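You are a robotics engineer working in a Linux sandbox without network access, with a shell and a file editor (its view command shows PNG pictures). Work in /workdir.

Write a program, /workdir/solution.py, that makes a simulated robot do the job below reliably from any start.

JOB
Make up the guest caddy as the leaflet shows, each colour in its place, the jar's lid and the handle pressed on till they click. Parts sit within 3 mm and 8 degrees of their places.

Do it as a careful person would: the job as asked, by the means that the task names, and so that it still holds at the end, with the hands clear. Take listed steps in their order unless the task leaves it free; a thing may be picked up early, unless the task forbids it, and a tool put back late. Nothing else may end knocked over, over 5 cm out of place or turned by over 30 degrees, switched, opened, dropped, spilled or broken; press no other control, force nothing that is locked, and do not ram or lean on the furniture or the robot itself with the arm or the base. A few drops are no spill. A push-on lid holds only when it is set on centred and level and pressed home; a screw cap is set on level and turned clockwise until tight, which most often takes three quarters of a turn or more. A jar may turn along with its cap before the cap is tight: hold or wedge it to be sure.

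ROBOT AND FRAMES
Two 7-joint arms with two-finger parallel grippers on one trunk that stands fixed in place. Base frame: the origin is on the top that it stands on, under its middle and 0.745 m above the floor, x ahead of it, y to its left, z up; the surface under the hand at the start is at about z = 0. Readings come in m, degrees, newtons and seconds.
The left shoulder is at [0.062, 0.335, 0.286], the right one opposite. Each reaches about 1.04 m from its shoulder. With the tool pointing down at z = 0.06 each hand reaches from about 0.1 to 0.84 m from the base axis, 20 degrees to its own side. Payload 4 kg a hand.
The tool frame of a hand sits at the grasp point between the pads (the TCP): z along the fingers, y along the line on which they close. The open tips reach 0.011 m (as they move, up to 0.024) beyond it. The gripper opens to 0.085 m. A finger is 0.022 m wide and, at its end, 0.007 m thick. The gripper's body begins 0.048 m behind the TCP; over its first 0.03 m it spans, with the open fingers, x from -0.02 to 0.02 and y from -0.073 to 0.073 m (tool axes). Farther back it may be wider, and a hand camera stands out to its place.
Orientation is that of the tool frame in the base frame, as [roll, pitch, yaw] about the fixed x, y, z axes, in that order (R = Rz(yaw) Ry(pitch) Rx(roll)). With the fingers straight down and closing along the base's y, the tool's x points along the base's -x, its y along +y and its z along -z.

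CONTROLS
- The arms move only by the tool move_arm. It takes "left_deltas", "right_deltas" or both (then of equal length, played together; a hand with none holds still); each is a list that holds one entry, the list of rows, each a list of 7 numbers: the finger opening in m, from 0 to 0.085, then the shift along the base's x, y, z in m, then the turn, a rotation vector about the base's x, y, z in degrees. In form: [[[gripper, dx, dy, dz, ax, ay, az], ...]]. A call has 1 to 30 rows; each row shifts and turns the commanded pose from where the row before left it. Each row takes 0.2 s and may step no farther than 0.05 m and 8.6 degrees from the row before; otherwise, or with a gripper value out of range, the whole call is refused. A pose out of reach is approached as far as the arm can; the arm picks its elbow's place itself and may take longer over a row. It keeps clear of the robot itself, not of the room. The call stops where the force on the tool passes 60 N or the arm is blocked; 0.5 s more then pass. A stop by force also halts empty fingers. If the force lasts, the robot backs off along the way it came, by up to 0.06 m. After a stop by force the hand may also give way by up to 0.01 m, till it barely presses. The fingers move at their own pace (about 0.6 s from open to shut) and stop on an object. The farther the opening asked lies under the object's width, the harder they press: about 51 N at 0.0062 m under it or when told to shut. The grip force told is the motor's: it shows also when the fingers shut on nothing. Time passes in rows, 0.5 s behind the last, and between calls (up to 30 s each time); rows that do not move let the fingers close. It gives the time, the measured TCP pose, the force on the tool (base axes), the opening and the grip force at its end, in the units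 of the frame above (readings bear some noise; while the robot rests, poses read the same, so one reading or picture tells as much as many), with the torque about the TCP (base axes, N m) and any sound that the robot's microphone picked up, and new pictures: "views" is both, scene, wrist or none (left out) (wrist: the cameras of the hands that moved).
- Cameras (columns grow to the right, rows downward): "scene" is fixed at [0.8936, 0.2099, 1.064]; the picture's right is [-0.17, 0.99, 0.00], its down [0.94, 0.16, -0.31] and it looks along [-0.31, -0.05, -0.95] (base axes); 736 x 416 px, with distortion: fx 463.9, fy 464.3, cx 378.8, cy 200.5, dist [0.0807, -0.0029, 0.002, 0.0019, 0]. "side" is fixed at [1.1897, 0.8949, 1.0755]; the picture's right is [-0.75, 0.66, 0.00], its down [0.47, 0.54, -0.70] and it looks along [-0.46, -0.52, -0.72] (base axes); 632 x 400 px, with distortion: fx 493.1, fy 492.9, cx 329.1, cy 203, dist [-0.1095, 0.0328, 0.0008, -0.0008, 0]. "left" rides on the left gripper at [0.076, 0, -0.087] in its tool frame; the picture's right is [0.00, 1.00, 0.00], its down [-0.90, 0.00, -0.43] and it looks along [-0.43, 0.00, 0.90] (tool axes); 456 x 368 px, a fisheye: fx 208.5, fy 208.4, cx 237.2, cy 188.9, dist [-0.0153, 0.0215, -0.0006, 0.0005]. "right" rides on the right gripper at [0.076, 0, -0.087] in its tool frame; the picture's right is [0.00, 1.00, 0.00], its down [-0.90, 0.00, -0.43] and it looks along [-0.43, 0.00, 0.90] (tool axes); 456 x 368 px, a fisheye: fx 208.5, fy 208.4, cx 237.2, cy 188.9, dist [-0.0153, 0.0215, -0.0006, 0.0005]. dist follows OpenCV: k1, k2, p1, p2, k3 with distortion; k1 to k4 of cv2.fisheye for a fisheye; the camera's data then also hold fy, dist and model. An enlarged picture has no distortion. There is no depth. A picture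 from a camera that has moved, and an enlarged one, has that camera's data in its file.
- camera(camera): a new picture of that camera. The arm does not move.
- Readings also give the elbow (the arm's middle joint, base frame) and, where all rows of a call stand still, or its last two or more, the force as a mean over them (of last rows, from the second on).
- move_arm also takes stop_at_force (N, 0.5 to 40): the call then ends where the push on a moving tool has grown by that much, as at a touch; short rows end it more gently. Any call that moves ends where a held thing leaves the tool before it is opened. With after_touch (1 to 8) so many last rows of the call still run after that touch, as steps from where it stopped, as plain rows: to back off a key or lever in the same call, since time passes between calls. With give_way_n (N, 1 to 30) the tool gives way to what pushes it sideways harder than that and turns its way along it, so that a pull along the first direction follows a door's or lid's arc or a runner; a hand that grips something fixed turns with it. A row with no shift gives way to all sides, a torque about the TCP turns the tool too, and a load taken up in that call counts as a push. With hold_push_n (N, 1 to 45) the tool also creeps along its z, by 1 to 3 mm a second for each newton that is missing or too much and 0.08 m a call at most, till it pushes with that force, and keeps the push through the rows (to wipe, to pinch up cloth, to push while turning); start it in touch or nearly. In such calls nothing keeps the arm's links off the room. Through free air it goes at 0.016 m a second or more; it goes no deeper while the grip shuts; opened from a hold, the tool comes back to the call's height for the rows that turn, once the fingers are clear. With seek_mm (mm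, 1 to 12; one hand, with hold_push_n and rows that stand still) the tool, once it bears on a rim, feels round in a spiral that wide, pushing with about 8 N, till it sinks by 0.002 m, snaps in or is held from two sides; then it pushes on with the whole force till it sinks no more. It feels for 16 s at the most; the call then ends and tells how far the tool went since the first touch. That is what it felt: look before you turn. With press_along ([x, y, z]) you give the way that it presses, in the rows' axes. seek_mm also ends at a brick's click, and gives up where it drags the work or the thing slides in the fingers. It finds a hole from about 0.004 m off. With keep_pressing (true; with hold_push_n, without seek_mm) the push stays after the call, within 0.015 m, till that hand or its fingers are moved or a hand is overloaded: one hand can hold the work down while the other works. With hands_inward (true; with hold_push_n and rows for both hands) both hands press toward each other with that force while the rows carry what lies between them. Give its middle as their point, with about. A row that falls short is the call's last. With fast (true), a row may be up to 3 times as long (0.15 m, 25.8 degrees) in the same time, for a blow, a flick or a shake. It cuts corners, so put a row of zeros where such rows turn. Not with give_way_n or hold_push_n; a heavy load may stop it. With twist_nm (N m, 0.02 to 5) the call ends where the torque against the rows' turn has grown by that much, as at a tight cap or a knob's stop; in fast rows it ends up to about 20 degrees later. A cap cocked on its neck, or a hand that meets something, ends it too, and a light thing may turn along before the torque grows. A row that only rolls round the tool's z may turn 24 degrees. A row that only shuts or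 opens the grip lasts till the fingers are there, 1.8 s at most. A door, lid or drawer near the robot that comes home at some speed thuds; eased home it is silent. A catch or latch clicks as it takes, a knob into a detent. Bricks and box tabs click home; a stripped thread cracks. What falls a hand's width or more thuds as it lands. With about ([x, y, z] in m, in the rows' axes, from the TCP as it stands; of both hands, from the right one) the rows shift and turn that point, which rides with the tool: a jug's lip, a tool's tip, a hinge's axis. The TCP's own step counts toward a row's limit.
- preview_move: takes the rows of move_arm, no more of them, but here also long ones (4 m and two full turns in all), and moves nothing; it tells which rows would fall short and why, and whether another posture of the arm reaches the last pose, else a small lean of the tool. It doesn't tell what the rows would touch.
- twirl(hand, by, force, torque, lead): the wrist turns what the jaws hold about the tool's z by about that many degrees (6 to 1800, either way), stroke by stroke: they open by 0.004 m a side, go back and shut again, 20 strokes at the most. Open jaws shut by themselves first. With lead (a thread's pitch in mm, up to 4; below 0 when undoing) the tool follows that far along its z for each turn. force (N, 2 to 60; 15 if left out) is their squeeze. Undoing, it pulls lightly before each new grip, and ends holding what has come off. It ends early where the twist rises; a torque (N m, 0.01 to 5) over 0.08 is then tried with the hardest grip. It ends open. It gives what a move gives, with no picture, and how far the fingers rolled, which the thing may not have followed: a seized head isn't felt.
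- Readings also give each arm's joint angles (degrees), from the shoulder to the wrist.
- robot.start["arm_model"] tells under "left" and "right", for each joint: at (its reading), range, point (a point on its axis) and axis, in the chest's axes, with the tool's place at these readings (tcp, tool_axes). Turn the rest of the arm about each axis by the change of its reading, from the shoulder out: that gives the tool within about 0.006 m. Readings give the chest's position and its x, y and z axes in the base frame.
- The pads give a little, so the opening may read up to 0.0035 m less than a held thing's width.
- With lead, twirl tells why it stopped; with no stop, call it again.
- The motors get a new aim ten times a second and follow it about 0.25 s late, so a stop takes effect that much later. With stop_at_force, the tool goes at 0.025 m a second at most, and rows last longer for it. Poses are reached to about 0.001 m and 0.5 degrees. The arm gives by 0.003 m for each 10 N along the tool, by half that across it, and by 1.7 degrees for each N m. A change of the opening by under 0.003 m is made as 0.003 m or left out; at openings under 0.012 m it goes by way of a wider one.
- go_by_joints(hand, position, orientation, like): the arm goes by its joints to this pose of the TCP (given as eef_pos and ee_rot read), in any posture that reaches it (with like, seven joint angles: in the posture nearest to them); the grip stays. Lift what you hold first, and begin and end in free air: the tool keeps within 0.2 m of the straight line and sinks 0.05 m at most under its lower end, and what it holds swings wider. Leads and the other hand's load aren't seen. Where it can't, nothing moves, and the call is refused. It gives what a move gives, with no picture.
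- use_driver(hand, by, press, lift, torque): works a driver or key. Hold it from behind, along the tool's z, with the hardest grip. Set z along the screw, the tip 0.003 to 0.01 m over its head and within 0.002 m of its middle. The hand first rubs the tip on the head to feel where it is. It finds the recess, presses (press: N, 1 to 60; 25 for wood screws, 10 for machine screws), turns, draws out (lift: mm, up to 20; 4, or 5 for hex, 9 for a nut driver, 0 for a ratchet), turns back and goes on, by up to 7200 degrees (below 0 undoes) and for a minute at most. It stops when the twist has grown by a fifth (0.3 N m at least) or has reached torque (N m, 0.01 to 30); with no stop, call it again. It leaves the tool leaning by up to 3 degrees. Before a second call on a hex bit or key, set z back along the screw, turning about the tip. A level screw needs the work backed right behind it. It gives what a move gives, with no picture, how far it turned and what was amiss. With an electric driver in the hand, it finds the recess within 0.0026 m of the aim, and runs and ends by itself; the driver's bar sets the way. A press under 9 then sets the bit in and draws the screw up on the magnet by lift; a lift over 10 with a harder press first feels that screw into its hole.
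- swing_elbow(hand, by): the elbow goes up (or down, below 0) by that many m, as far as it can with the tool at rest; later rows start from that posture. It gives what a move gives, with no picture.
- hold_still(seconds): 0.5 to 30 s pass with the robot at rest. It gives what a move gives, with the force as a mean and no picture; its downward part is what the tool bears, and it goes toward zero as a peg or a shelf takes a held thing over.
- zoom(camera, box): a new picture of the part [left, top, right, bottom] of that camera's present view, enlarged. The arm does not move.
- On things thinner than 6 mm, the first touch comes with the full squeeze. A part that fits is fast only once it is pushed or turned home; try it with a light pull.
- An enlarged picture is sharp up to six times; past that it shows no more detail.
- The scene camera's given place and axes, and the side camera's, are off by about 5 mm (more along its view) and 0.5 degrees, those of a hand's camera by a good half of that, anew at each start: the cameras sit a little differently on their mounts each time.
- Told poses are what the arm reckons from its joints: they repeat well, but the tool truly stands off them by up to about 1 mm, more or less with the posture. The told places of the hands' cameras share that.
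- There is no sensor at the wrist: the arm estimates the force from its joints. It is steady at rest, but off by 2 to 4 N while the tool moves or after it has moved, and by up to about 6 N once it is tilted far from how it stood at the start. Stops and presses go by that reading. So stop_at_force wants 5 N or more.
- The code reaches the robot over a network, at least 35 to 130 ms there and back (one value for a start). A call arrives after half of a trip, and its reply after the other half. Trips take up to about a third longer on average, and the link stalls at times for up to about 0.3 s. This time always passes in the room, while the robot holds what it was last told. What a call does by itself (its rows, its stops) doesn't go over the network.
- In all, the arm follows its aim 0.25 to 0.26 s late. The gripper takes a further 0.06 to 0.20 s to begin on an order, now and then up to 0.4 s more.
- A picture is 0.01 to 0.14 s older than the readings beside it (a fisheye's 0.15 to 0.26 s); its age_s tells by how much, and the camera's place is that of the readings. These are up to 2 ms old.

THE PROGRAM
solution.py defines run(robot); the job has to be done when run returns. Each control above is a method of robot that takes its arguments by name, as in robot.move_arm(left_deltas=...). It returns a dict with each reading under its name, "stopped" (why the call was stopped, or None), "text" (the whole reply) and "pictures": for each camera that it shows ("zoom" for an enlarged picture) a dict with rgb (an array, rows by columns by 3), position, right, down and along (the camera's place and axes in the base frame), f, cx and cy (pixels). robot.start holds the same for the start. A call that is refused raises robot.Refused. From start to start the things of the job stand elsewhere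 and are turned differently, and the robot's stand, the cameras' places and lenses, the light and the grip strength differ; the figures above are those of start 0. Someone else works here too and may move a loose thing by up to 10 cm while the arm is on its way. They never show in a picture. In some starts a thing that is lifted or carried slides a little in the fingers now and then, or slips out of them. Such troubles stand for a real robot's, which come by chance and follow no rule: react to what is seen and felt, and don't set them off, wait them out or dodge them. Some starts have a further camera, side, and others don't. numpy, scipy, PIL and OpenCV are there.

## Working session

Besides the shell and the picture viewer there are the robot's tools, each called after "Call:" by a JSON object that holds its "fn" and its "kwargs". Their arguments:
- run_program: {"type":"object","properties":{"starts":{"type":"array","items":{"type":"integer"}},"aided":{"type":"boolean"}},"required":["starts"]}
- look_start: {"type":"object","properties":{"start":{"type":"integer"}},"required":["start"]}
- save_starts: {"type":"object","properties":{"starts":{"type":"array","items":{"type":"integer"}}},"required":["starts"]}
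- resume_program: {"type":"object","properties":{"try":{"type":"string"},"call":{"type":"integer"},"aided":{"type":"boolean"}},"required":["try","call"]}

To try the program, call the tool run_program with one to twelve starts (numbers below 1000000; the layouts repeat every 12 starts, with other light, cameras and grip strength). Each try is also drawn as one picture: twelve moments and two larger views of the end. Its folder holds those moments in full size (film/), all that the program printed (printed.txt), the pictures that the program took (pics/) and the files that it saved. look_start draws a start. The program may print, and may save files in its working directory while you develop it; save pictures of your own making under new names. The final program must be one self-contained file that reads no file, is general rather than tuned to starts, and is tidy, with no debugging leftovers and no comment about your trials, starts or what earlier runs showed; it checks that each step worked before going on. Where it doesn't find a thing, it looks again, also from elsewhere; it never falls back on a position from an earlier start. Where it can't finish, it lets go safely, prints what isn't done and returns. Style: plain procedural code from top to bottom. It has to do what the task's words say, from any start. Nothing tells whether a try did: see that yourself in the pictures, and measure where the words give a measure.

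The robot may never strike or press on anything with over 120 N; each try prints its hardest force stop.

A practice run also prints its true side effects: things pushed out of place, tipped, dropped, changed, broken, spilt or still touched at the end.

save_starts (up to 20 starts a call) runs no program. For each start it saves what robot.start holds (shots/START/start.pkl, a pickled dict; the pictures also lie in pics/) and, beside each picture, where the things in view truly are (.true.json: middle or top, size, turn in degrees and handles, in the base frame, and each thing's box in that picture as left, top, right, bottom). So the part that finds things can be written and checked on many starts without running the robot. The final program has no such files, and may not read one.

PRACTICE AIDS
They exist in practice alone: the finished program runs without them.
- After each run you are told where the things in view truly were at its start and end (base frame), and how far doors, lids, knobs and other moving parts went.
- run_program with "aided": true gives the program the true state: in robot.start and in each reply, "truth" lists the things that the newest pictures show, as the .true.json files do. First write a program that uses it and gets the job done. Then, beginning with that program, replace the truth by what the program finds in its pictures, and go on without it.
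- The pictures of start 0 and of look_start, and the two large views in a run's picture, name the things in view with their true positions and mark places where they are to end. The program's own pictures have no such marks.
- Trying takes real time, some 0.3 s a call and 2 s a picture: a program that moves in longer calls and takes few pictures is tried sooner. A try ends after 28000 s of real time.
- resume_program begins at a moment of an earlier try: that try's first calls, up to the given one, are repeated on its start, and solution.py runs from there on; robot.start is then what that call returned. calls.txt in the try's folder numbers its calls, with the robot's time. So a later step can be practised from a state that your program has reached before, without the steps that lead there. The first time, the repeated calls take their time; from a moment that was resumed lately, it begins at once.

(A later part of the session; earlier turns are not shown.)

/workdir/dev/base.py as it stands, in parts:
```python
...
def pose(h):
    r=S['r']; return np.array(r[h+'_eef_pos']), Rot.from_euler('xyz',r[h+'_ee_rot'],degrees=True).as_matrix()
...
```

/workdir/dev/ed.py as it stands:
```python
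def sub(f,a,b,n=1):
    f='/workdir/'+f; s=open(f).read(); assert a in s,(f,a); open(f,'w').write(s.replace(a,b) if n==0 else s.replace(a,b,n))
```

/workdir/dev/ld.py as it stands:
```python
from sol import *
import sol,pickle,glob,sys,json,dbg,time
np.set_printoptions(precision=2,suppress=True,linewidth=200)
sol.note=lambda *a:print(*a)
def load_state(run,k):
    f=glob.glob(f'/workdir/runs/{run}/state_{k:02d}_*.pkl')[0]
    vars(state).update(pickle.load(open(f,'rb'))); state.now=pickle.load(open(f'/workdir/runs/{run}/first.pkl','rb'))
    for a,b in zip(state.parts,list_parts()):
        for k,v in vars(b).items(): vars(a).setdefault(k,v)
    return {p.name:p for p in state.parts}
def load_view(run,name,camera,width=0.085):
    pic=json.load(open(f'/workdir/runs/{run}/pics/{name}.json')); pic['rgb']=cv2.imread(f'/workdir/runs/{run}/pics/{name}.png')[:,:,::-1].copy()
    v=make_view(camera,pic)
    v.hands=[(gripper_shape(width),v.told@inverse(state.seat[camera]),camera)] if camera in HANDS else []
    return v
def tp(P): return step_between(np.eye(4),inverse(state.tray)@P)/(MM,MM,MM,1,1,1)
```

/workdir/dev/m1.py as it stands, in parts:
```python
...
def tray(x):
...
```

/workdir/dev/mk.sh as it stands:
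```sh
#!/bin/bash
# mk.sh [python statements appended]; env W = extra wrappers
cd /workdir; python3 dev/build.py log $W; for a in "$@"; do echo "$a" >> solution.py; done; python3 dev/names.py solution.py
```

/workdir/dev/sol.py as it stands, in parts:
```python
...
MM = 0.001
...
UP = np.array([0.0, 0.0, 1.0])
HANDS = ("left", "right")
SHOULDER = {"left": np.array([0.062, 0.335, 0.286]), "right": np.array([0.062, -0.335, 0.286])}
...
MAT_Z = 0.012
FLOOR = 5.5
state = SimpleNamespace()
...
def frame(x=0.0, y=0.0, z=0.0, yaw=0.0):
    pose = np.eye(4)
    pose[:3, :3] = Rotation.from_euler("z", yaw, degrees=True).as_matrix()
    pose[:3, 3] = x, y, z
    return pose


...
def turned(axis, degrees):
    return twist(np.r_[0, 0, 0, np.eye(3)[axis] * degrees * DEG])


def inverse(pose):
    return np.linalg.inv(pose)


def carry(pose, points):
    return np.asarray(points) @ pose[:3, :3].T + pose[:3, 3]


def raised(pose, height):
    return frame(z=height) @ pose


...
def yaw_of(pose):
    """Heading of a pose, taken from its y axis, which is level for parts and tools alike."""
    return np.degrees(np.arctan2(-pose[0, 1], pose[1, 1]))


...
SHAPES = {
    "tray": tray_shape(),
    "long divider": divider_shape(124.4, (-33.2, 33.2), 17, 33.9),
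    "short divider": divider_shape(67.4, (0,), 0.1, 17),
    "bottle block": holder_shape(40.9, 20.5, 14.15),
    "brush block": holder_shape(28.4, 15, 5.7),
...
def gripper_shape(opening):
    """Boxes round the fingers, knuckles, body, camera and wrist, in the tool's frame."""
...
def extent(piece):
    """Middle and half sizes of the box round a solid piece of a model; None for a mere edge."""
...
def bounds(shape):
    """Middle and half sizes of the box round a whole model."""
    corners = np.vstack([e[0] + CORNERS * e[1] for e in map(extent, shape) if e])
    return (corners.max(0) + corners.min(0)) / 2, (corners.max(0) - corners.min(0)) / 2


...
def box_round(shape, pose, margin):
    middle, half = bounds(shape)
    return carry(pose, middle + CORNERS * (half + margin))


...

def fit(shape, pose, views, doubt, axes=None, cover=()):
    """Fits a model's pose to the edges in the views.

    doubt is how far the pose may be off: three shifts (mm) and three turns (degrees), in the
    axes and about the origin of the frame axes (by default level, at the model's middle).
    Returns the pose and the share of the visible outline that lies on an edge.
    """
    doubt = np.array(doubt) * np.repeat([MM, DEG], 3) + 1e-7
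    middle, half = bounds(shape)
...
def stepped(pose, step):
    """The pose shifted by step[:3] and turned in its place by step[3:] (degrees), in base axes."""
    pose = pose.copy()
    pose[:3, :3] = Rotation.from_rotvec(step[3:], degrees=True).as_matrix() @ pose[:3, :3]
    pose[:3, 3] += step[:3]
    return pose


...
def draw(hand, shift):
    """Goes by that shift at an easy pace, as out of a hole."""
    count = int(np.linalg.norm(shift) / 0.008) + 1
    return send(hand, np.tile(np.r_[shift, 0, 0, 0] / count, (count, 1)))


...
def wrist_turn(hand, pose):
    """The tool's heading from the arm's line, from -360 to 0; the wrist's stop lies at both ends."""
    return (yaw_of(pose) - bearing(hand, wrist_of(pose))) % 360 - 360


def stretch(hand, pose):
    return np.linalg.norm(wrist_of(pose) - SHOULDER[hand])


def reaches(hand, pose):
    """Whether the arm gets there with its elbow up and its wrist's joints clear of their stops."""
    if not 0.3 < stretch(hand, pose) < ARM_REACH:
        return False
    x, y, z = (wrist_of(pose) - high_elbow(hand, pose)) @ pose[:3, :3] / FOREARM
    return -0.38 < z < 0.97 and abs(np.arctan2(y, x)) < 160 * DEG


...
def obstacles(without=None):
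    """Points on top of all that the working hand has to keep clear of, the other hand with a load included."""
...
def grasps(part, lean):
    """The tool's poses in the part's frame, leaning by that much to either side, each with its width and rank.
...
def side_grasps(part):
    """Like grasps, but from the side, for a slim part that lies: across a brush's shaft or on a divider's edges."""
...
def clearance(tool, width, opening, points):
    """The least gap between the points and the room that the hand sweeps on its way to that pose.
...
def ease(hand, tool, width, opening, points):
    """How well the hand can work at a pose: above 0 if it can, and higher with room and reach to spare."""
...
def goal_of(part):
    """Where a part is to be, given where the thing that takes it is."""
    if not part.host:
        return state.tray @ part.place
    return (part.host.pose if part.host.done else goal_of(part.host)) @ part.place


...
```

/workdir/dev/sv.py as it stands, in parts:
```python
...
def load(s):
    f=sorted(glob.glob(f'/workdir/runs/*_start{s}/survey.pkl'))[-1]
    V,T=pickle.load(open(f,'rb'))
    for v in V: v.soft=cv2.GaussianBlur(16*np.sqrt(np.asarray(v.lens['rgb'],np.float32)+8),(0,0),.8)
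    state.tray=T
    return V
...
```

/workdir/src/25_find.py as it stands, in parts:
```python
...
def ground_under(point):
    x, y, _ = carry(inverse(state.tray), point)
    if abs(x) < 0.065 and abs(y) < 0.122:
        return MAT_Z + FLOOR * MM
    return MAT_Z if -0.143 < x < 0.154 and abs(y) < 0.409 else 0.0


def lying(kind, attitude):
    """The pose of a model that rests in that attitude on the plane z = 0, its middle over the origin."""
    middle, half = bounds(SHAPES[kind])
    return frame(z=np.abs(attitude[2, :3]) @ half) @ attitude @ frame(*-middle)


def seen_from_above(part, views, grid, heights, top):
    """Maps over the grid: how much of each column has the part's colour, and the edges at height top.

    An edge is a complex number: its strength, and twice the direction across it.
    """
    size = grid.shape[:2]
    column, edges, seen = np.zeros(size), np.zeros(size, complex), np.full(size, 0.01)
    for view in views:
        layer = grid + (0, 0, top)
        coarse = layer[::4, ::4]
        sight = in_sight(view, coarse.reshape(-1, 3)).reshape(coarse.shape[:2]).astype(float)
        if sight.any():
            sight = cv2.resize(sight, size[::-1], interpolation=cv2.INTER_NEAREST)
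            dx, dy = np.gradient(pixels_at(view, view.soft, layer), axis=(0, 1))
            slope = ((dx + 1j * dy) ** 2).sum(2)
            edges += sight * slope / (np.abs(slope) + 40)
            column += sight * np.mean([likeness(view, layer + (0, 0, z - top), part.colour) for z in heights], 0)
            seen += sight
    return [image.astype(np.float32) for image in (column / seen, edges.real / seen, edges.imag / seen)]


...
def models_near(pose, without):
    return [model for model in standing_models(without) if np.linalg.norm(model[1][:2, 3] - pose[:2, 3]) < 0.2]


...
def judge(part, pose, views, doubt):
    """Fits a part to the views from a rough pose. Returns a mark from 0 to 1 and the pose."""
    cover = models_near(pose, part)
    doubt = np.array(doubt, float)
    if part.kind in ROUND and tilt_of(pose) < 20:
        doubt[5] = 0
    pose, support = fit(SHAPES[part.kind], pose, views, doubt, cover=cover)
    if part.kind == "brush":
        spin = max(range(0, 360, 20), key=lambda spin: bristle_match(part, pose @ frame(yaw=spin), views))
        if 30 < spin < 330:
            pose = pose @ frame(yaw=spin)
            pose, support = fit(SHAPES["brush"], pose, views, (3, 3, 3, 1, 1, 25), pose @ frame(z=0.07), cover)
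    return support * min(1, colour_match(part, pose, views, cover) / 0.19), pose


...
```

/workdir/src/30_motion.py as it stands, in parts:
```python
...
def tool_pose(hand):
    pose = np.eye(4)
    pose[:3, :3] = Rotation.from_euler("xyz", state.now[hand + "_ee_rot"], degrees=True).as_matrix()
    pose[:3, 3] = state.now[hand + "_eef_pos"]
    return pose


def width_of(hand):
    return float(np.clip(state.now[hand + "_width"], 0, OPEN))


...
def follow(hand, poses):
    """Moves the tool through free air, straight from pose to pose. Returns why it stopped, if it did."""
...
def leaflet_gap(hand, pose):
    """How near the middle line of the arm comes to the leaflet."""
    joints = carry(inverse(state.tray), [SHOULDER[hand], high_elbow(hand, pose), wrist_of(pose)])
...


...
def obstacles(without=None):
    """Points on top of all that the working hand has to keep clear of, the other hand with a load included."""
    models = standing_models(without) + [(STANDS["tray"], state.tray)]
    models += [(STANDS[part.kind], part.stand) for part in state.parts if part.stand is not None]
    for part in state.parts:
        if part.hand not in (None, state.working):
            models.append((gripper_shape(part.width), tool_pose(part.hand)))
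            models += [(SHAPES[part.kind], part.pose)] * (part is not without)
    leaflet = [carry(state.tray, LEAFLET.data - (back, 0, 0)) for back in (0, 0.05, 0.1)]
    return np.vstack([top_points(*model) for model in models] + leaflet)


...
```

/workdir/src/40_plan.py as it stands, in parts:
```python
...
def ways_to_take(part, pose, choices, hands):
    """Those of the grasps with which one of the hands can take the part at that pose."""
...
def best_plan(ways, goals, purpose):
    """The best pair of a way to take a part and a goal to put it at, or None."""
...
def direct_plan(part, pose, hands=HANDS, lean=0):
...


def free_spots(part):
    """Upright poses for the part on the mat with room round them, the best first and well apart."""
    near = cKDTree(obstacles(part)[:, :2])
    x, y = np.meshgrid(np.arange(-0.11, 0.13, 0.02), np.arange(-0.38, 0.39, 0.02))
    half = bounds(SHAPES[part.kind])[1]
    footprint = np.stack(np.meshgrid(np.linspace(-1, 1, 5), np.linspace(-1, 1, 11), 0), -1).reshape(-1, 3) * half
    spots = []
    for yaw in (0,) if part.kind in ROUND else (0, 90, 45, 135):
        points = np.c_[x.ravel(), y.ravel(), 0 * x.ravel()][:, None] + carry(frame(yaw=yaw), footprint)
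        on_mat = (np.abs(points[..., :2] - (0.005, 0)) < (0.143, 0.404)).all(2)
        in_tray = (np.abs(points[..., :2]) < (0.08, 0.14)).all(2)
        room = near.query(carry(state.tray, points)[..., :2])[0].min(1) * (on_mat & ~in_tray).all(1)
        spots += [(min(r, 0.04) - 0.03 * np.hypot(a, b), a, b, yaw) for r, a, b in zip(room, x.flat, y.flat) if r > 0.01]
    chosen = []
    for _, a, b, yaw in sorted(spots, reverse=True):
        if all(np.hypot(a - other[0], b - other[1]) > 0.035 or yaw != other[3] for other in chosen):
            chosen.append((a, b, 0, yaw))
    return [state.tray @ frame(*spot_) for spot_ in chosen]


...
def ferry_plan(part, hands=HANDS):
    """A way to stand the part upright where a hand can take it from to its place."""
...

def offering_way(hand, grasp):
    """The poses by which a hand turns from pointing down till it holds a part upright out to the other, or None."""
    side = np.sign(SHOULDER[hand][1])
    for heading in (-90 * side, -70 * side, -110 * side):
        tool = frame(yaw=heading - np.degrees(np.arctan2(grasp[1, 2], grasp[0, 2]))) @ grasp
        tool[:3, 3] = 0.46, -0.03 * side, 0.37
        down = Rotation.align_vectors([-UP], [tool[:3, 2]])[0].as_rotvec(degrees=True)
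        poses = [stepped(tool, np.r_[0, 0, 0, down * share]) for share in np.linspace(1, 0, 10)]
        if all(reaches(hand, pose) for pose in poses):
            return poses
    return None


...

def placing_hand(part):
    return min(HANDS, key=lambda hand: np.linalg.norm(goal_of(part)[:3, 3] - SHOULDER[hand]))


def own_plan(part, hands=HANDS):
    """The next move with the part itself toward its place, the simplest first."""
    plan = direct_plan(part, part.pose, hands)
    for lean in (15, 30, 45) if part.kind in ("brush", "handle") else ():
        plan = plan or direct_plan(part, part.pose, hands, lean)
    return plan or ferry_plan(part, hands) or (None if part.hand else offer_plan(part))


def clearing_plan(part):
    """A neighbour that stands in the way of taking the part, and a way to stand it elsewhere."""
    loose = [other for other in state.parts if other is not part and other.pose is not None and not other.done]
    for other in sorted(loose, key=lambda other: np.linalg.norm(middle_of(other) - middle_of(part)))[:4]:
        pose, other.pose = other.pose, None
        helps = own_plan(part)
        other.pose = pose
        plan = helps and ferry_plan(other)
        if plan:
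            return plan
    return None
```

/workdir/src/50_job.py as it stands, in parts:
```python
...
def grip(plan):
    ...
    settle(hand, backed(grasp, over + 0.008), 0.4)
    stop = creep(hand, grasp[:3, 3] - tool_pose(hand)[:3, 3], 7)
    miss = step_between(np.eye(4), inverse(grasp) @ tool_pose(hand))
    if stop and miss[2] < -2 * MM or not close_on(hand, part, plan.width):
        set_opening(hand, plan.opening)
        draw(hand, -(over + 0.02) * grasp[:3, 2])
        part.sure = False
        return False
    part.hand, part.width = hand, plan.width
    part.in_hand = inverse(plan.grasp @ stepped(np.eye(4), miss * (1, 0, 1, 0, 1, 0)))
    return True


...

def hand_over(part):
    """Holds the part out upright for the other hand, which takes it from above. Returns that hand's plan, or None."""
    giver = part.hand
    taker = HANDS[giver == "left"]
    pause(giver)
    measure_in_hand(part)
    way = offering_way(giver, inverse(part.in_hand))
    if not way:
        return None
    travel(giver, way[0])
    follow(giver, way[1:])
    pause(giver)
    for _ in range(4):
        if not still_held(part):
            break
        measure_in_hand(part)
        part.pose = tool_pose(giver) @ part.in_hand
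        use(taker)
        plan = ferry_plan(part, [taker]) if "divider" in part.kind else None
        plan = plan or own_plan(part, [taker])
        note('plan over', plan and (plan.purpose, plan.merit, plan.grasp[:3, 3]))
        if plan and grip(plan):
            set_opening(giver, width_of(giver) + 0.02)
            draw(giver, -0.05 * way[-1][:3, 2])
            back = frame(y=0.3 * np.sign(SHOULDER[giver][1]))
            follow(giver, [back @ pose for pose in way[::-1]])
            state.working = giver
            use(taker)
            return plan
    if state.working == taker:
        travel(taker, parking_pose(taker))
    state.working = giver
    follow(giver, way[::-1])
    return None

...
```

```bash
cd /workdir/dev && cat >> ld.py <<'E'
def load_round(run,k,tag='round'):
    st,name,V,rest=pickle.load(open(f'/workdir/runs/{run}/{tag}_{k}.pkl','rb'))
    vars(state).update(st); state.now=pickle.load(open(f'/workdir/runs/{run}/first.pkl','rb')); views=[]
    for v in V:
        v=SimpleNamespace(**v); v.lens['rgb']=cv2.imdecode(v.lens['rgb'],1); v.soft=cv2.GaussianBlur(16*np.sqrt(np.asarray(v.lens['rgb'],np.float32)+8),(0,0),.8); views.append(v)
    return next(p for p in state.parts if p.name==name),views,rest
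def pt(six): return state.tray@stepped(np.eye(4),np.array(six)*(MM,MM,MM,1,1,1))
E
cat > t4.py <<'E'
from ld import *
p,V,rest=load_round('024_start12',4); p.pose=pt([63.21,198.88,1.91,-17.38,112.35,-112.02]); print(p.pose[:3,2],tp(p.pose@frame(z=.128)))
pts=obstacles(p)
for g,w,r in list(side_grasps(p)):
    t=p.pose@g
    if r<1.6: print(round(r,1),round(t[2,2],2),[ (reaches(h,t),round(stretch(h,t),2)) for h in HANDS[:1]],round(clearance(t,w,.016,pts)*1e3,1),round(clearance(t,w,.016,pts[:0])*1e3,1),end=' | ')
cv2.imwrite('a.png',np.hstack([dbg.draw(sol,v,[(SHAPES[p.kind],p.pose)],1) for v in V])[:,:,::-1])
E
python3 t4.py | sed 's/np.True_/T/g;s/np.False_/F/g;s/np.float64//g'
```

```text
[ 0.39 -0.92  0.02] [ 113.57   81.22    4.09  -17.38  112.35 -112.02]
0.0 -1.0 [(T, (0.57))] -24.0 -24.0 | 1.0 -0.91 [(T, (0.62))] -38.0 -38.0 | 1.0 -0.9 [(T, (0.53))] -38.9 -38.9 | 0.5 -1.0 [(T, (0.57))] -2.8 -2.8 | 1.5 -0.91 [(T, (0.62))] -18.6 -18.6 | 1.5 -0.9 [(T, (0.53))] -19.8 -19.8 | 0.0 -1.0 [(T, (0.57))] -24.0 -24.0 | 1.0 -0.91 [(T, (0.62))] -38.0 -38.0 | 1.0 -0.9 [(T, (0.53))] -38.9 -38.9 | 0.5 -1.0 [(T, (0.57))] -2.8 -2.8 | 1.5 -0.91 [(T, (0.62))] -18.6 -18.6 | 1.5 -0.9 [(T, (0.53))] -19.8 -19.8 | 0.2 -0.97 [(T, (0.64))] -38.8 -38.8 | 1.2 -0.88 [(T, (0.69))] -52.3 -52.3 | 1.2 -0.87 [(T, (0.61))] -53.2 -53.2 | 0.8 -0.97 [(T, (0.65))] -18.3 -18.3 | 0.2 -0.97 [(T, (0.64))] -38.8 -38.8 | 1.2 -0.88 [(T, (0.69))] -52.3 -52.3 | 1.2 -0.87 [(T, (0.61))] -53.2 -53.2 | 0.8 -0.97 [(T, (0.65))] -18.3 -18.3 | 0.2 -0.97 [(T, (0.49))] -38.8 -38.8 | 1.2 -0.88 [(T, (0.56))] -52.3 -52.3 | 1.2 -0.87 [(T, (0.46))] -53.2 -53.2 | 0.8 -0.97 [(T, (0.49))] -18.3 -18.3 | 0.2 -0.97 [(T, (0.49))] -38.8 -38.8 | 1.2 -0.88 [(T, (0.56))] -52.3 -52.3 | 1.2 -0.87 [(T, (0.46))] -53.2 -53.2 | 0.8 -0.97 [(T, (0.49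))] -18.3 -18.3 | 0.5 -0.87 [(False, (0.72))] -50.1 -50.1 | 1.5 -0.79 [(False, (0.75))] -62.1 -62.1 | 1.5 -0.78 [(T, (0.68))] -63.0 -63.0 | 1.0 -0.87 [(False, (0.72))] -31.8 -31.8 | 0.5 -0.87 [(False, (0.72))] -50.1 -50.1 | 1.5 -0.79 [(False, (0.75))] -62.1 -62.1 | 1.5 -0.78 [(T, (0.68))] -63.0 -63.0 | 1.0 -0.87 [(False, (0.72))] -31.8 -31.8 | 0.5 -0.87 [(F, (0.41))] -50.1 -50.1 | 1.5 -0.79 [(T, (0.5))] -62.1 -62.1 | 1.5 -0.78 [(T, (0.39))] -63.0 -63.0 | 1.0 -0.87 [(F, (0.41))] -31.8 -31.8 | 0.5 -0.87 [(F, (0.41))] -50.1 -50.1 | 1.5 -0.79 [(F, (0.5))] -62.1 -62.1 | 1.5 -0.78 [(T, (0.39))] -63.0 -63.0 | 1.0 -0.87 [(F, (0.41))] -31.8 -31.8 | 0.5 -1.0 [(T, (0.56))] -25.4 -25.4 | 1.5 -0.91 [(T, (0.61))] -39.4 -39.4 | 1.5 -0.9 [(T, (0.53))] -40.2 -40.2 | 1.0 -1.0 [(T, (0.56))] -4.2 -4.2 | 0.5 -1.0 [(T, (0.56))] -25.4 -25.4 | 1.5 -0.91 [(T, (0.61))] -39.4 -39.4 | 1.5 -0.9 [(T, (0.53))] -40.2 -40.2 | 1.0 -1.0 [(T, (0.56))] -4.2 -4.2 | 0.8 -0.97 [(T, (0.64))] -40.2 -40.2 | 1.2 -0.97 [(T, (0.64))] -19.7 -19.7 | 0.8 -0.97 [(T, (0.64))] -40.2 -40.2 | 1.2 -0.97 [(T, (0.64))] -19.7 -19.7 | 0.8 -0.97 [(T, (0.48))] -40.2 -40.2 | 1.2 -0.97 [(T, (0.48))] -19.7 -19.7 | 0.8 -0.97 [(T, (0.48))] -40.2 -40.2 | 1.2 -0.97 [(T, (0.48))] -19.7 -19.7 | 1.0 -0.87 [(False, (0.71))] -51.5 -51.5 | 1.5 -0.87 [(False, (0.71))] -33.2 -33.2 | 1.0 -0.87 [(False, (0.71))] -51.5 -51.5 | 1.5 -0.87 [(False, (0.71))] -33.2 -33.2 | 1.0 -0.87 [(F, (0.41))] -51.5 -51.5 | 1.5 -0.87 [(F, (0.4))] -33.2 -33.2 | 1.0 -0.87 [(F, (0.41))] -51.5 -51.5 | 1.5 -0.87 [(F, (0.4))] -33.2 -33.2 | 1.0 -1.0 [(T, (0.57))] -22.8 -22.8 | 1.5 -1.0 [(T, (0.57))] -7.7 -1.6 | 1.0 -1.0 [(T, (0.57))] -22.8 -22.8 | 1.5 -1.0 [(T, (0.57))] -7.7 -1.6 | 1.2 -0.97 [(T, (0.65))] -37.6 -37.6 | 1.2 -0.97 [(T, (0.65))] -37.6 -37.6 | 1.2 -0.97 [(T, (0.49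))] -37.6 -37.6 | 1.2 -0.97 [(T, (0.49))] -37.6 -37.6 | 1.5 -0.87 [(False, (0.72))] -49.0 -49.0 | 1.5 -0.87 [(False, (0.72))] -49.0 -49.0 | 1.5 -0.87 [(F, (0.42))] -49.0 -49.0 | 1.5 -0.87 [(F, (0.42))] -49.0 -49.0 | 
```

View /workdir/dev/a.png

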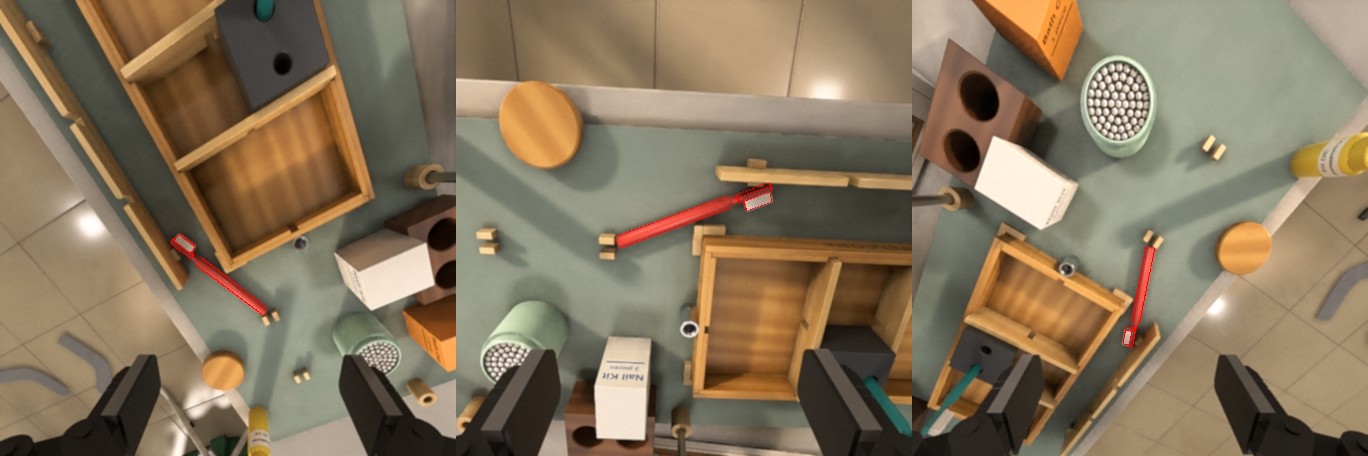

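```bash
cd /workdir/dev && cat >> ed.py <<'E'
def cut(f,a,b,new):
    f='/workdir/'+f; s=open(f).read(); i=s.index(a); j=s.index(b,i) if b else len(s); open(f,'w').write(s[:i]+new+s[j:])
E
cat > e1.py <<'E'
from ed import sub,cut
sub('src/25_find.py','''def lying(kind, attitude):''','''def sunk_by(shape, pose):
    """How far a model at that pose would reach into the ground."""
    up, lows = np.abs(pose[2, :3]), []
    for piece in filter(extent, shape):
        middle, half = extent(piece)
        drops = up * half
        if piece[0] in ("rod", "drum"):
            drops = drops[piece[4]], np.linalg.norm(np.delete(drops, piece[4]))
        lows.append(carry(pose, middle)[2] - sum(drops))
    return min(map(ground_under, box_round(shape, pose, 0))) - min(lows)


def lying(kind, attitude):''')
sub('src/25_find.py','return MAT_Z + FLOOR * MM','return MAT_Z + (FLOOR - 1) * MM')
sub('src/25_find.py','''    return support * min(1, colour_match''','''    sunk = sunk_by(SHAPES[part.kind], pose)
    if sunk > 0.6 * MM:
        pose, support = fit(SHAPES[part.kind], raised(pose, sunk), views, np.minimum(doubt, (3, 3, 0, 0, 0, 2)), cover=cover)
    return support * min(1, colour_match''')
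cut('src/40_plan.py','def offering_way','def placing_hand','''def offering_way(hand, part, grasp):
    """The poses by which a hand turns from pointing down till it holds the part upright out to the other, or None."""
    side = np.sign(SHOULDER[hand][1])
    for heading in (-90 * side, -70 * side, -110 * side):
        tool = frame(yaw=heading - np.degrees(np.arctan2(grasp[1, 2], grasp[0, 2]))) @ grasp
        tool[:3, 3] = 0.45, -0.03 * side, 0.4 - sum(bounds(SHAPES[part.kind]))[2] + grasp[2, 3]
        down = Rotation.align_vectors([-UP], [tool[:3, 2]])[0].as_rotvec(degrees=True)
        poses = [stepped(tool, np.r_[0, 0, 0, down * share]) for share in np.linspace(1, 0, 10)]
        if all(reaches(hand, pose) and leaflet_gap(hand, pose) > 0.075 for pose in poses):
            return poses
    return None


def taking_over_plan(part):
    """How the working hand can take the part from the other one. A divider is set down, to be taken afresh."""
    return "divider" in part.kind and ferry_plan(part, [state.working]) or own_plan(part, [state.working])


def offer_plan(part):
    """A way to take a slim part that lies, so that the other hand can then take it from its top."""
    if part.kind != "brush" and "divider" not in part.kind:
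        return None
    ways, now, working = ways_to_take(part, part.pose, list(side_grasps(part)), HANDS), vars(part).copy(), state.working
    for way in sorted(ways, key=lambda way: way.rank - way.taking + 3 * (way.hand == placing_hand(part)))[:30]:
        poses = offering_way(way.hand, part, way.grasp)
        if poses:
            part.hand, part.width, part.in_hand = way.hand, way.width, inverse(way.grasp)
            part.pose, state.working = poses[-1] @ part.in_hand, other_hand(way.hand)
            taken = taking_over_plan(part)
            vars(part).update(now)
            state.working = working
            if taken:
                return SimpleNamespace(**vars(way), merit=way.taking, purpose="offer")
    return None


''')
sub('src/30_motion.py','gripper_shape(part.width), tool_pose(part.hand))','gripper_shape(part.width), part.pose @ inverse(part.in_hand))')
sub('src/30_motion.py','''def width_of(hand):''','''def other_hand(hand):
    return HANDS[hand == "left"]


def width_of(hand):''')
sub('src/50_job.py','''    giver = part.hand
    taker = HANDS[giver == "left"]
''','''    giver, taker = part.hand, other_hand(part.hand)
''')
sub('src/50_job.py','offering_way(giver, inverse','offering_way(giver, part, inverse')
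sub('src/50_job.py','''        plan = ferry_plan(part, [taker]) if "divider" in part.kind else None
        plan = plan or own_plan(part, [taker])
''','''        plan = taking_over_plan(part)
''')
sub('src/50_job.py','''            back = frame(y=0.3 * np.sign(SHOULDER[giver][1]))
            follow(giver, [back @ pose for pose in way[::-1]])
''','''            backs = np.linspace((0, 0.1, 0), (0, 0.3, 0.06), len(way)) * (1, np.sign(SHOULDER[giver][1]), 1)
            follow(giver, [frame(*back) @ pose for back, pose in zip(backs, way[::-1])])
''')
sub('src/50_job.py','''    part.hand, part.width = hand, plan.width
    part.in_hand = inverse(plan.grasp @ stepped(np.eye(4), miss * (1, 0, 1, 0, 1, 0)))
''','''    part.hand, part.width = hand, plan.width
    part.in_hand = inverse(plan.grasp @ stepped(np.eye(4), miss * (1, 0, 1, 0, 1, 0)))
    part.pose = tool_pose(hand) @ part.in_hand
''')
E
python3 e1.py; ./mk.sh; cat > t4.py <<'E'
from ld import *
for k,six in ((4,[63.21,198.88,1.91,-17.38,112.35,-112.02]),(3,[10.93,-233.77,3.85,-91.49,-84.16,-123.18]),(2,[82.69,226.06,2.27,-120.18,-13.07,-121.37]),(1,[4.26,-219.49,10.01,-57.74,73.39,50.48])):
    p,V,rest=load_round('024_start12',k); t0=time.time()
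    m,p.pose=judge(p,pt(six),V,(3,3,3,4,4,4)); print(m,tp(p.pose),sunk_by(SHAPES[p.kind],p.pose)*1e3)
    a=own_plan(p); print(a and (a.purpose,a.hand,a.merit,a.grasp[:3,3]),time.time()-t0)
E
python3 t4.py
```

```text
0.9326347305389222 [  63.56  199.17    4.39  -16.99  112.87 -111.77] 3.972693701781438e-09
None 4.549089193344116
0.7714723926380368 [  10.63 -233.8     4.35  -90.83  -84.03 -123.99] 2.8041111099774696e-10
('offer', 'right', np.float64(9.721306000030769), array([0.02, 0.01, 0.02])) 2.4613332748413086
0.9833333333333333 [  82.7   226.05    2.25 -120.16  -13.06 -121.39] 0.3041446984393525
('offer', 'left', np.float64(8.084858372240715), array([0.02, 0.05, 0.02])) 0.8908612728118896
0.9329829172141918 [   4.24 -219.48   10.03  -57.7    73.28   50.46] -0.19618334975746687
('offer', 'right', np.float64(9.779392125344561), array([-0.02, -0.05,  0.02])) 0.9839427471160889
```

```bash
cd /workdir/dev && cat > t4.py <<'E'
from ld import *
p,V,rest=load_round('024_start12',4); p.pose=pt([63.56,199.17,4.39,-16.99,112.87,-111.77])
ways=ways_to_take(p,p.pose,list(side_grasps(p)),HANDS); print(len(ways),[bool(offering_way(w.hand,p,w.grasp)) for w in ways])
pts=obstacles(p); G=goal_of(p)
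for lean in (0,15,30,45):
    for g,w,r in grasps(p,lean):
        t=G@g; print(lean,reaches('right',t),reaches('right',raised(t,.06)),round(stretch('right',raised(t,.06)),3),round(wrist_turn('right',t)),round(leaflet_gap('right',t),3),round(clearance(t,w,.014,pts)*1e3,1))
E
python3 t4.py
```

```text
8 [True, True, True, True, True, True, True, True]
0 False False 0.754 -51 0.063 7.4
0 False False 0.754 -231 0.063 7.4
15 True True 0.703 -57 0.163 7.4
15 False False 0.804 -47 0.053 7.4
15 False False 0.804 -227 0.053 7.4
15 True True 0.703 -237 0.163 7.4
30 True True 0.655 -63 0.13 7.4
30 False False 0.852 -43 0.051 6.5
30 False False 0.852 -223 0.051 6.5
30 True True 0.655 -243 0.13 7.4
45 True True 0.615 -69 0.058 -23.6
45 False False 0.893 -40 0.055 7.4
45 False False 0.893 -220 0.055 7.4
45 True True 0.615 -249 0.058 -7.5
```

```bash
cd /workdir/dev && cat > e1.py <<'E'
from ed import sub,cut
sub('src/40_plan.py','= 0.45, -0.03 * side,','= 0.44, -0.1 * side,')
sub('src/40_plan.py','np.r_[0, 0, 0, down * share])','share * np.r_[0, 0.15 * side, 0, down])')
sub('src/50_job.py','(0, 0.3, 0.06), len','(0, 0.2, 0.06), len')
E
python3 e1.py; ./mk.sh; cat > t4.py <<'E'
from ld import *
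p,V,rest=load_round('024_start12',4)
for spin in range(0,360,45):
    p.pose=pt([63.56,199.17,4.39,-16.99,112.87,-111.77])@frame(yaw=spin); t0=time.time()
    a=own_plan(p); print(a and (a.purpose,a.hand,round(a.merit)),round(time.time()-t0),end='; ')
for k,six in ((3,[10.63,-233.8,4.35,-90.83,-84.03,-123.99]),(2,[82.69,226.06,2.27,-120.18,-13.07,-121.37]),(1,[4.26,-219.49,10.01,-57.74,73.39,50.48])):
    p,V,rest=load_round('024_start12',k); t0=time.time(); p.pose=pt(six)
    a=own_plan(p); print(a and (a.purpose,a.hand,a.merit,a.grasp[:3,3]),time.time()-t0)
E
python3 t4.py
```

```text
None 4; None 4; None 4; ('offer', 'left', 10) 2; ('offer', 'left', 10) 1; None 4; ('offer', 'left', 10) 1; ('offer', 'left', 10) 1; ('offer', 'right', np.float64(9.719092265038835), array([0.02, 0.01, 0.02])) 1.845529556274414
('offer', 'left', np.float64(8.18667088714789), array([0.02, 0.05, 0.02])) 0.5432868003845215
('offer', 'right', np.float64(9.77290578659377), array([-0.02, -0.05,  0.02])) 0.804506778717041
```

```bash
cd /workdir/dev && cat > t4.py <<'E'
from ld import *
p,V,rest=load_round('024_start12',4)
for spin in (0,45,90,225):
    p.hand=None; state.working='left'; p.pose=pt([63.56,199.17,4.39,-16.99,112.87,-111.77])@frame(yaw=spin)
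    ways=ways_to_take(p,p.pose,list(side_grasps(p)),HANDS)
    for way in ways[:4:2]:
        poses=offering_way('left',p,way.grasp)
        if not poses: print('no way'); continue
        p.hand,p.width,p.in_hand=way.hand,way.width,inverse(way.grasp); p.pose=poses[-1]@p.in_hand; state.working='right'; pts=obstacles(p)
        print(spin,round(yaw_of(p.pose)),[(round(stretch('right',raised(p.pose@g,.06)),3),int(reaches('right',p.pose@g)),round(wrist_turn('right',p.pose@g)),round(clearance(p.pose@g,w,.016,pts)*1e3)) for g,w,r in grasps(p,15) if g[0,2]>0])
E
python3 t4.py | sed 's/np.float64//g'
```

```text
0 -174 [((0.698), 1, -200, 10), ((0.698), 1, -20, 10)]
0 -174 [((0.698), 1, -200, 10), ((0.698), 1, -20, 10)]
45 -129 [((0.699), 0, -162, 10), ((0.699), 0, -342, 10)]
45 -129 [((0.699), 0, -162, 10), ((0.699), 0, -342, 10)]
90 -84 [((0.67), 1, -123, 10), ((0.67), 1, -303, 10)]
90 -84 [((0.67), 1, -123, 10), ((0.67), 1, -303, 10)]
225 51 [((0.591), 1, -334, 10), ((0.591), 1, -154, 10)]
225 51 [((0.591), 1, -334, 10), ((0.591), 1, -154, 10)]
```

```bash
cd /workdir/dev && cat > e1.py <<'E'
from ed import sub,cut
cut('src/40_plan.py','def offering_way','def taking_over_plan','''def offering_way(hand, part, grasp, inward):
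    """The poses by which a hand turns from pointing down till it holds the part upright out to the other, or None.

    It ends pointing that many degrees inward from straight ahead.
    """
    side = np.sign(SHOULDER[hand][1])
    tool = frame(yaw=-side * inward - np.degrees(np.arctan2(grasp[1, 2], grasp[0, 2]))) @ grasp
    tool[:3, 3] = 0.42, -0.12 * side, max(0.29, 0.37 - sum(bounds(SHAPES[part.kind]))[2] + grasp[2, 3])
    down = Rotation.align_vectors([-UP], [tool[:3, 2]])[0].as_rotvec(degrees=True)
    poses = [stepped(tool, share * np.r_[0, 0.15 * side, 0, down]) for share in np.linspace(1, 0, 10)]
    return poses if all(reaches(hand, pose) and leaflet_gap(hand, pose) > 0.075 for pose in poses) else None


''')
sub('src/40_plan.py','''    for way in sorted(ways, key=lambda way: way.rank - way.taking + 3 * (way.hand == placing_hand(part)))[:30]:
        poses = offering_way(way.hand, part, way.grasp)
''','''    ways.sort(key=lambda way: way.rank - way.taking + 3 * (way.hand == placing_hand(part)))
    for way, inward in product(ways[:20], (90, 110, 70)):
        poses = offering_way(way.hand, part, way.grasp, inward)
''')
sub('src/40_plan.py','merit=way.taking, purpose="offer")','merit=way.taking, purpose="offer", inward=inward)')
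sub('src/50_job.py','offering_way(giver, part, inverse(part.in_hand))','offering_way(giver, part, inverse(part.in_hand), inward)')
sub('src/50_job.py','def hand_over(part):','def hand_over(part, inward):')
sub('src/50_job.py','hand_over(part)\n','hand_over(part, plan.inward)\n')
E
python3 e1.py; ./mk.sh; cat > t4.py <<'E'
from ld import *
p,V,rest=load_round('024_start12',4)
for spin in range(0,360,45):
    p.pose=pt([63.56,199.17,4.39,-16.99,112.87,-111.77])@frame(yaw=spin); t0=time.time()
    a=own_plan(p); print(a and (a.purpose,a.hand,round(a.merit),a.inward),round(time.time()-t0),end='; ')
for k,six in ((3,[10.63,-233.8,4.35,-90.83,-84.03,-123.99]),(2,[82.69,226.06,2.27,-120.18,-13.07,-121.37]),(1,[4.26,-219.49,10.01,-57.74,73.39,50.48])):
    p,V,rest=load_round('024_start12',k); t0=time.time(); p.pose=pt(six)
    a=own_plan(p); print(a and (a.purpose,a.hand,a.merit,a.inward),time.time()-t0)
for run in ('019_start14','019_start17','019_start18'):
  P=load_state(run,11 if run!='019_start17' else 0); state.working='left'
  for name in ('red toothbrush','right short divider'):
    p=P[name]; p.done=False; keep=p.pose; out=[]
    for q in state.parts: q.stand=None
    for sp in free_spots(P['long divider'])[:6]:
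        p.pose=sp@lying(p.kind,turned(1,90))@frame(yaw=77 if p.kind=='brush' else 0)
        if p.kind=='brush': p.pose=sp@frame(yaw=90)@frame(-.06,0,.005)@turned(1,90)@frame(yaw=np.random.rand()*360)
        a=offer_plan(p); out.append(a and f'{a.hand[0]}{a.inward}')
    p.pose=keep; print(run,name,out)
E
python3 t4.py
```

```text
Still running in the background as job /tmp/bash_jobs.1000/6b1de05c3658 (pid 5880).
```

```bash
cat /tmp/bash_jobs.1000/6b1de05c3658/stdout /tmp/bash_jobs.1000/6b1de05c3658/stderr; top -bn1 | head -12
```

```text
top - 07:15:27 up  5:17,  0 users,  load average: 1.00, 0.91, 0.56
Tasks: 82 total, 2 running, 80 sleep, 0 d-sleep, 0 stopped, 0 zombie
%Cpu(s): 50.0 us,  0.0 sy,  0.0 ni, 50.0 id,  0.0 wa,  0.0 hi,  0.0 si,  0.0 st 
MiB Mem :   3984.7 total,   3551.6 free,    419.1 used,    248.9 buff/cache     
MiB Swap:      0.0 total,      0.0 free,      0.0 used.   3565.6 avail Mem 

  PID USER      PR  NI    VIRT    RES    SHR S  %CPU  %MEM     TIME+ COMMAND
 5888 agent     20   0  516016 120256  54128 R 103.6   2.9   9:52.74 python3.13
    1 root      10 -10   65764  13608  10076 S   0.0   0.3   1:09.81 process_a+
    2 root      20   0       0      0      0 S   0.0   0.0   0:00.00 kthreadd
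    3 root      20   0       0      0      0 S   0.0   0.0   0:00.00 pool_work+
    4 root       0 -20       0      0      0 I   0.0   0.0   0:00.00 kworker/R+
```

```bash
kill -- -$(cat /tmp/bash_jobs.1000/6b1de05c3658/pid); cd /workdir/dev; sed -i 's/out.append(a and/out.append(round(time.time()-t0)); t0=time.time(); out.append(a and/' t4.py; timeout 200 python3 -u t4.py
```

```text
None 7; None 4; None 5; ('offer', 'left', 10, 110) 2; ('offer', 'left', 10, 110) 1; ('offer', 'left', 10, 110) 1; ('offer', 'left', 10, 110) 1; ('offer', 'left', 10, 110) 1; ('offer', 'right', np.float64(9.719092265038835), 110) 1.9208087921142578
('offer', 'left', np.float64(8.18667088714789), 90) 0.6722657680511475
('offer', 'right', np.float64(9.77290578659377), 90) 0.8071892261505127
019_start14 red toothbrush [4, 'r70', 15, 'l90', 4, 'r70', 2, 'l90', 4, 'r70', 2, 'l90']
```

```bash
cd /workdir/dev && cat > t5.py <<'E'
from ld import *
p,V,rest=load_round('024_start12',4)
for spin in (0,90):
    p.hand=None; state.working='left'; p.pose=pt([63.56,199.17,4.39,-16.99,112.87,-111.77])@frame(yaw=spin)
    way=ways_to_take(p,p.pose,list(side_grasps(p)),HANDS)[0]
    for inward in (90,110,70):
        poses=offering_way('left',p,way.grasp,inward)
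        if not poses: print(inward,'no way'); continue
        p.hand,p.width,p.in_hand=way.hand,way.width,inverse(way.grasp); p.pose=poses[-1]@p.in_hand; state.working='right'; pts=obstacles(p)
        for lean in (15,30): print(spin,inward,lean,[(int(reaches('right',p.pose@g)),int(reaches('right',raised(p.pose@g,.06))),round(leaflet_gap('right',p.pose@g),3),round(ease('right',p.pose@g,w,.016,pts),1),round(ease('right',goal_of(p)@g,w,.014,pts),1)) for g,w,r in grasps(p,lean) if g[0,2]>0])
E
python3 t5.py | sed 's/np.float64//g'
```

```text
90 no way
0 110 15 [(1, 1, (0.304), (7.9), -1.0), (1, 1, (0.304), (7.2), -1.0)]
0 110 30 [(0, 0, (0.287), -1.0, (7.4)), (0, 0, (0.287), -1.0, (6.3))]
70 no way
90 no way
90 110 15 [(1, 1, (0.301), (7.9), -1.0), (1, 1, (0.301), (7.3), -1.0)]
90 110 30 [(0, 0, (0.274), -1.0, (7.4)), (0, 0, (0.274), -1.0, (6.3))]
70 no way
```

```bash
cd /workdir/dev && cat > e1.py <<'E'
from ed import sub,cut
cut('src/40_plan.py','def taking_over_plan','def placing_hand','''def taking_over_plan(part):
    """How the working hand can take the part from the other one. A divider is set down, to be taken afresh."""
    taker = [state.working]
    return "divider" in part.kind and ferry_plan(part, taker) or direct_plan(part, part.pose, taker)


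def supposing(part, working, planner, **changes):
    """What the planner would make of the part after those changes, with that hand at work."""
    before = vars(part).copy(), state.working
    vars(part).update(changes)
    state.working = working
    plan = planner(part)
    vars(part).update(before[0])
    state.working = before[1]
    return plan


def side_ways(part):
    """The ways to take a slim part that lies, the better first."""
    slim = part.kind == "brush" or "divider" in part.kind
    ways = ways_to_take(part, part.pose, list(side_grasps(part)), HANDS) if slim else []
    return sorted(ways, key=lambda way: way.rank - way.taking + 3 * (way.hand == placing_hand(part)))


def offer_plan(part):
    """A way to take a slim part that lies, so that the other hand can then take it from its top."""
    for way, inward in product(side_ways(part)[:8], (90, 110, 70)):
        poses, in_hand = offering_way(way.hand, part, way.grasp, inward), inverse(way.grasp)
        if poses and supposing(part, other_hand(way.hand), taking_over_plan, hand=way.hand, width=way.width,
                               in_hand=in_hand, pose=poses[-1] @ in_hand):
            return SimpleNamespace(**vars(way), merit=way.taking, purpose="offer", inward=inward)
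    return None


def laying_plan(part):
    """A way to lay a slim part where the hand that is not to place it can take it up for the other."""
    for way in side_ways(part)[:3]:
        attitude = turned(1, 180) @ inverse(way.grasp)
        giver = other_hand(placing_hand(part))
        spots = [spot_ for spot_ in free_spots(part, attitude) if stretch(giver, frame(*spot_[:2, 3]) @ turned(1, 180)) < 0.66]
        for spot_ in spots[:12]:
            middle = frame(*carry(spot_, bounds(SHAPES[part.kind])[0]))
            plan = best_plan([way], [middle @ frame(yaw=yaw) @ inverse(middle) @ spot_ for yaw in (0, 180)], "rest")
            if plan and supposing(part, giver, offer_plan, pose=plan.goal):
                return plan
    return None


''')
cut('src/40_plan.py','def own_plan','def clearing_plan','''def own_plan(part):
    """The next move with the part itself toward its place, the simplest first."""
    plan = direct_plan(part, part.pose)
    for lean in (15, 30, 45) if part.kind == "handle" else ():
        plan = plan or direct_plan(part, part.pose, lean=lean)
    return plan or ferry_plan(part) or offer_plan(part) or laying_plan(part)


''')
cut('src/40_plan.py','''        pose, other.pose = other.pose, None
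''','''        if plan:
''','''        plan = supposing(other, state.working, lambda _: own_plan(part), pose=None) and ferry_plan(other)
''')
cut('src/40_plan.py','def free_spots','    spots = []','''def free_spots(part, attitude=np.eye(4)):
    """Poses for the part on the mat with room round them, the best first and well apart."""
    near, rest = cKDTree(obstacles(part)[:, :2]), lying(part.kind, attitude)
    x, y = np.meshgrid(np.arange(-0.11, 0.13, 0.02), np.arange(-0.38, 0.39, 0.02))
    half = box_round(SHAPES[part.kind], rest, 0).max(0)
    footprint = np.stack(np.meshgrid(np.linspace(-1, 1, 11), np.linspace(-1, 1, 11), 0), -1).reshape(-1, 3) * half
''')
sub('src/40_plan.py','''    return [state.tray @ frame(*spot_) for spot_ in chosen]''','''    return [state.tray @ frame(*spot_) @ rest for spot_ in chosen]''')
sub('src/25_find.py','''    middle, half = bounds(SHAPES[kind])
    return frame(z=np.abs(attitude[2, :3]) @ half) @ attitude @ frame(*-middle)''','''    pose = attitude @ frame(*-inverse(attitude)[:3, 3] * 0)''') if 0 else None
cut('src/25_find.py','def sunk_by','def seen_from_above','''def lowest(shape, pose):
    """The height of a model's lowest point."""
    up, lows = np.abs(pose[2, :3]), []
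    for piece in filter(extent, shape):
        middle, half = extent(piece)
        drops = up * half
        if piece[0] in ("rod", "drum"):
            drops = drops[piece[4]], np.linalg.norm(np.delete(drops, piece[4]))
        lows.append(carry(pose, middle)[2] - sum(drops))
    return min(lows)


def lying(kind, attitude):
    """The pose of a model that rests in that attitude on the plane z = 0, its middle over the origin."""
    shape = SHAPES[kind]
    return frame(*-carry(attitude, bounds(shape)[0])[:2], -lowest(shape, attitude)) @ attitude


''')
sub('src/25_find.py','''    sunk = sunk_by(SHAPES[part.kind], pose)
''','''    sunk = min(map(ground_under, box_round(shape, pose, 0))) - lowest(shape, pose)
''')
sub('src/25_find.py','''    cover = models_near(pose, part)
    doubt = np.array(doubt, float)
''','''    shape, cover, doubt = SHAPES[part.kind], models_near(pose, part), np.array(doubt, float)
''')
sub('src/25_find.py','''    pose, support = fit(SHAPES[part.kind], pose, views, doubt, cover=cover)''','''    pose, support = fit(shape, pose, views, doubt, cover=cover)''')
sub('src/25_find.py','fit(SHAPES["brush"], pose,','fit(shape, pose,')
sub('src/25_find.py','fit(SHAPES[part.kind], raised(pose, sunk)','fit(shape, raised(pose, sunk)')
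E
python3 e1.py; ./mk.sh; cat > t4.py <<'E'
from ld import *
p,V,rest=load_round('024_start12',4)
for spin in range(0,360,120):
    p.pose=pt([63.56,199.17,4.39,-16.99,112.87,-111.77])@frame(yaw=spin); t0=time.time()
    a=own_plan(p); print(a and (a.purpose,a.hand,round(a.merit),a.purpose=='rest' and tp(a.goal)),round(time.time()-t0),end='; ')
for k,six in ((3,[10.63,-233.8,4.35,-90.83,-84.03,-123.99]),(2,[82.69,226.06,2.27,-120.18,-13.07,-121.37]),(1,[4.26,-219.49,10.01,-57.74,73.39,50.48])):
    p,V,rest=load_round('024_start12',k); t0=time.time(); p.pose=pt(six)
    a=own_plan(p); print(a and (a.purpose,a.hand,a.merit,a.inward),time.time()-t0)
E
timeout 300 python3 -u t4.py
```

```text
('rest', 'left', 15, array([  -7.19, -196.1 ,    5.09,    6.27,  124.31, -124.31])) 6; ('rest', 'left', 15, array([ -11.65, -196.1 ,   10.93,   82.61,   42.3 ,  -42.3 ])) 7; ('rest', 'left', 15, array([ -11.16, -196.1 ,    4.9 ,   79.07,  -51.13,   51.13])) 6; ('offer', 'right', np.float64(9.719092265038835), 110) 1.8344783782958984
('offer', 'left', np.float64(8.18667088714789), 90) 0.7961196899414062
('offer', 'right', np.float64(9.77290578659377), 90) 0.9090709686279297
```

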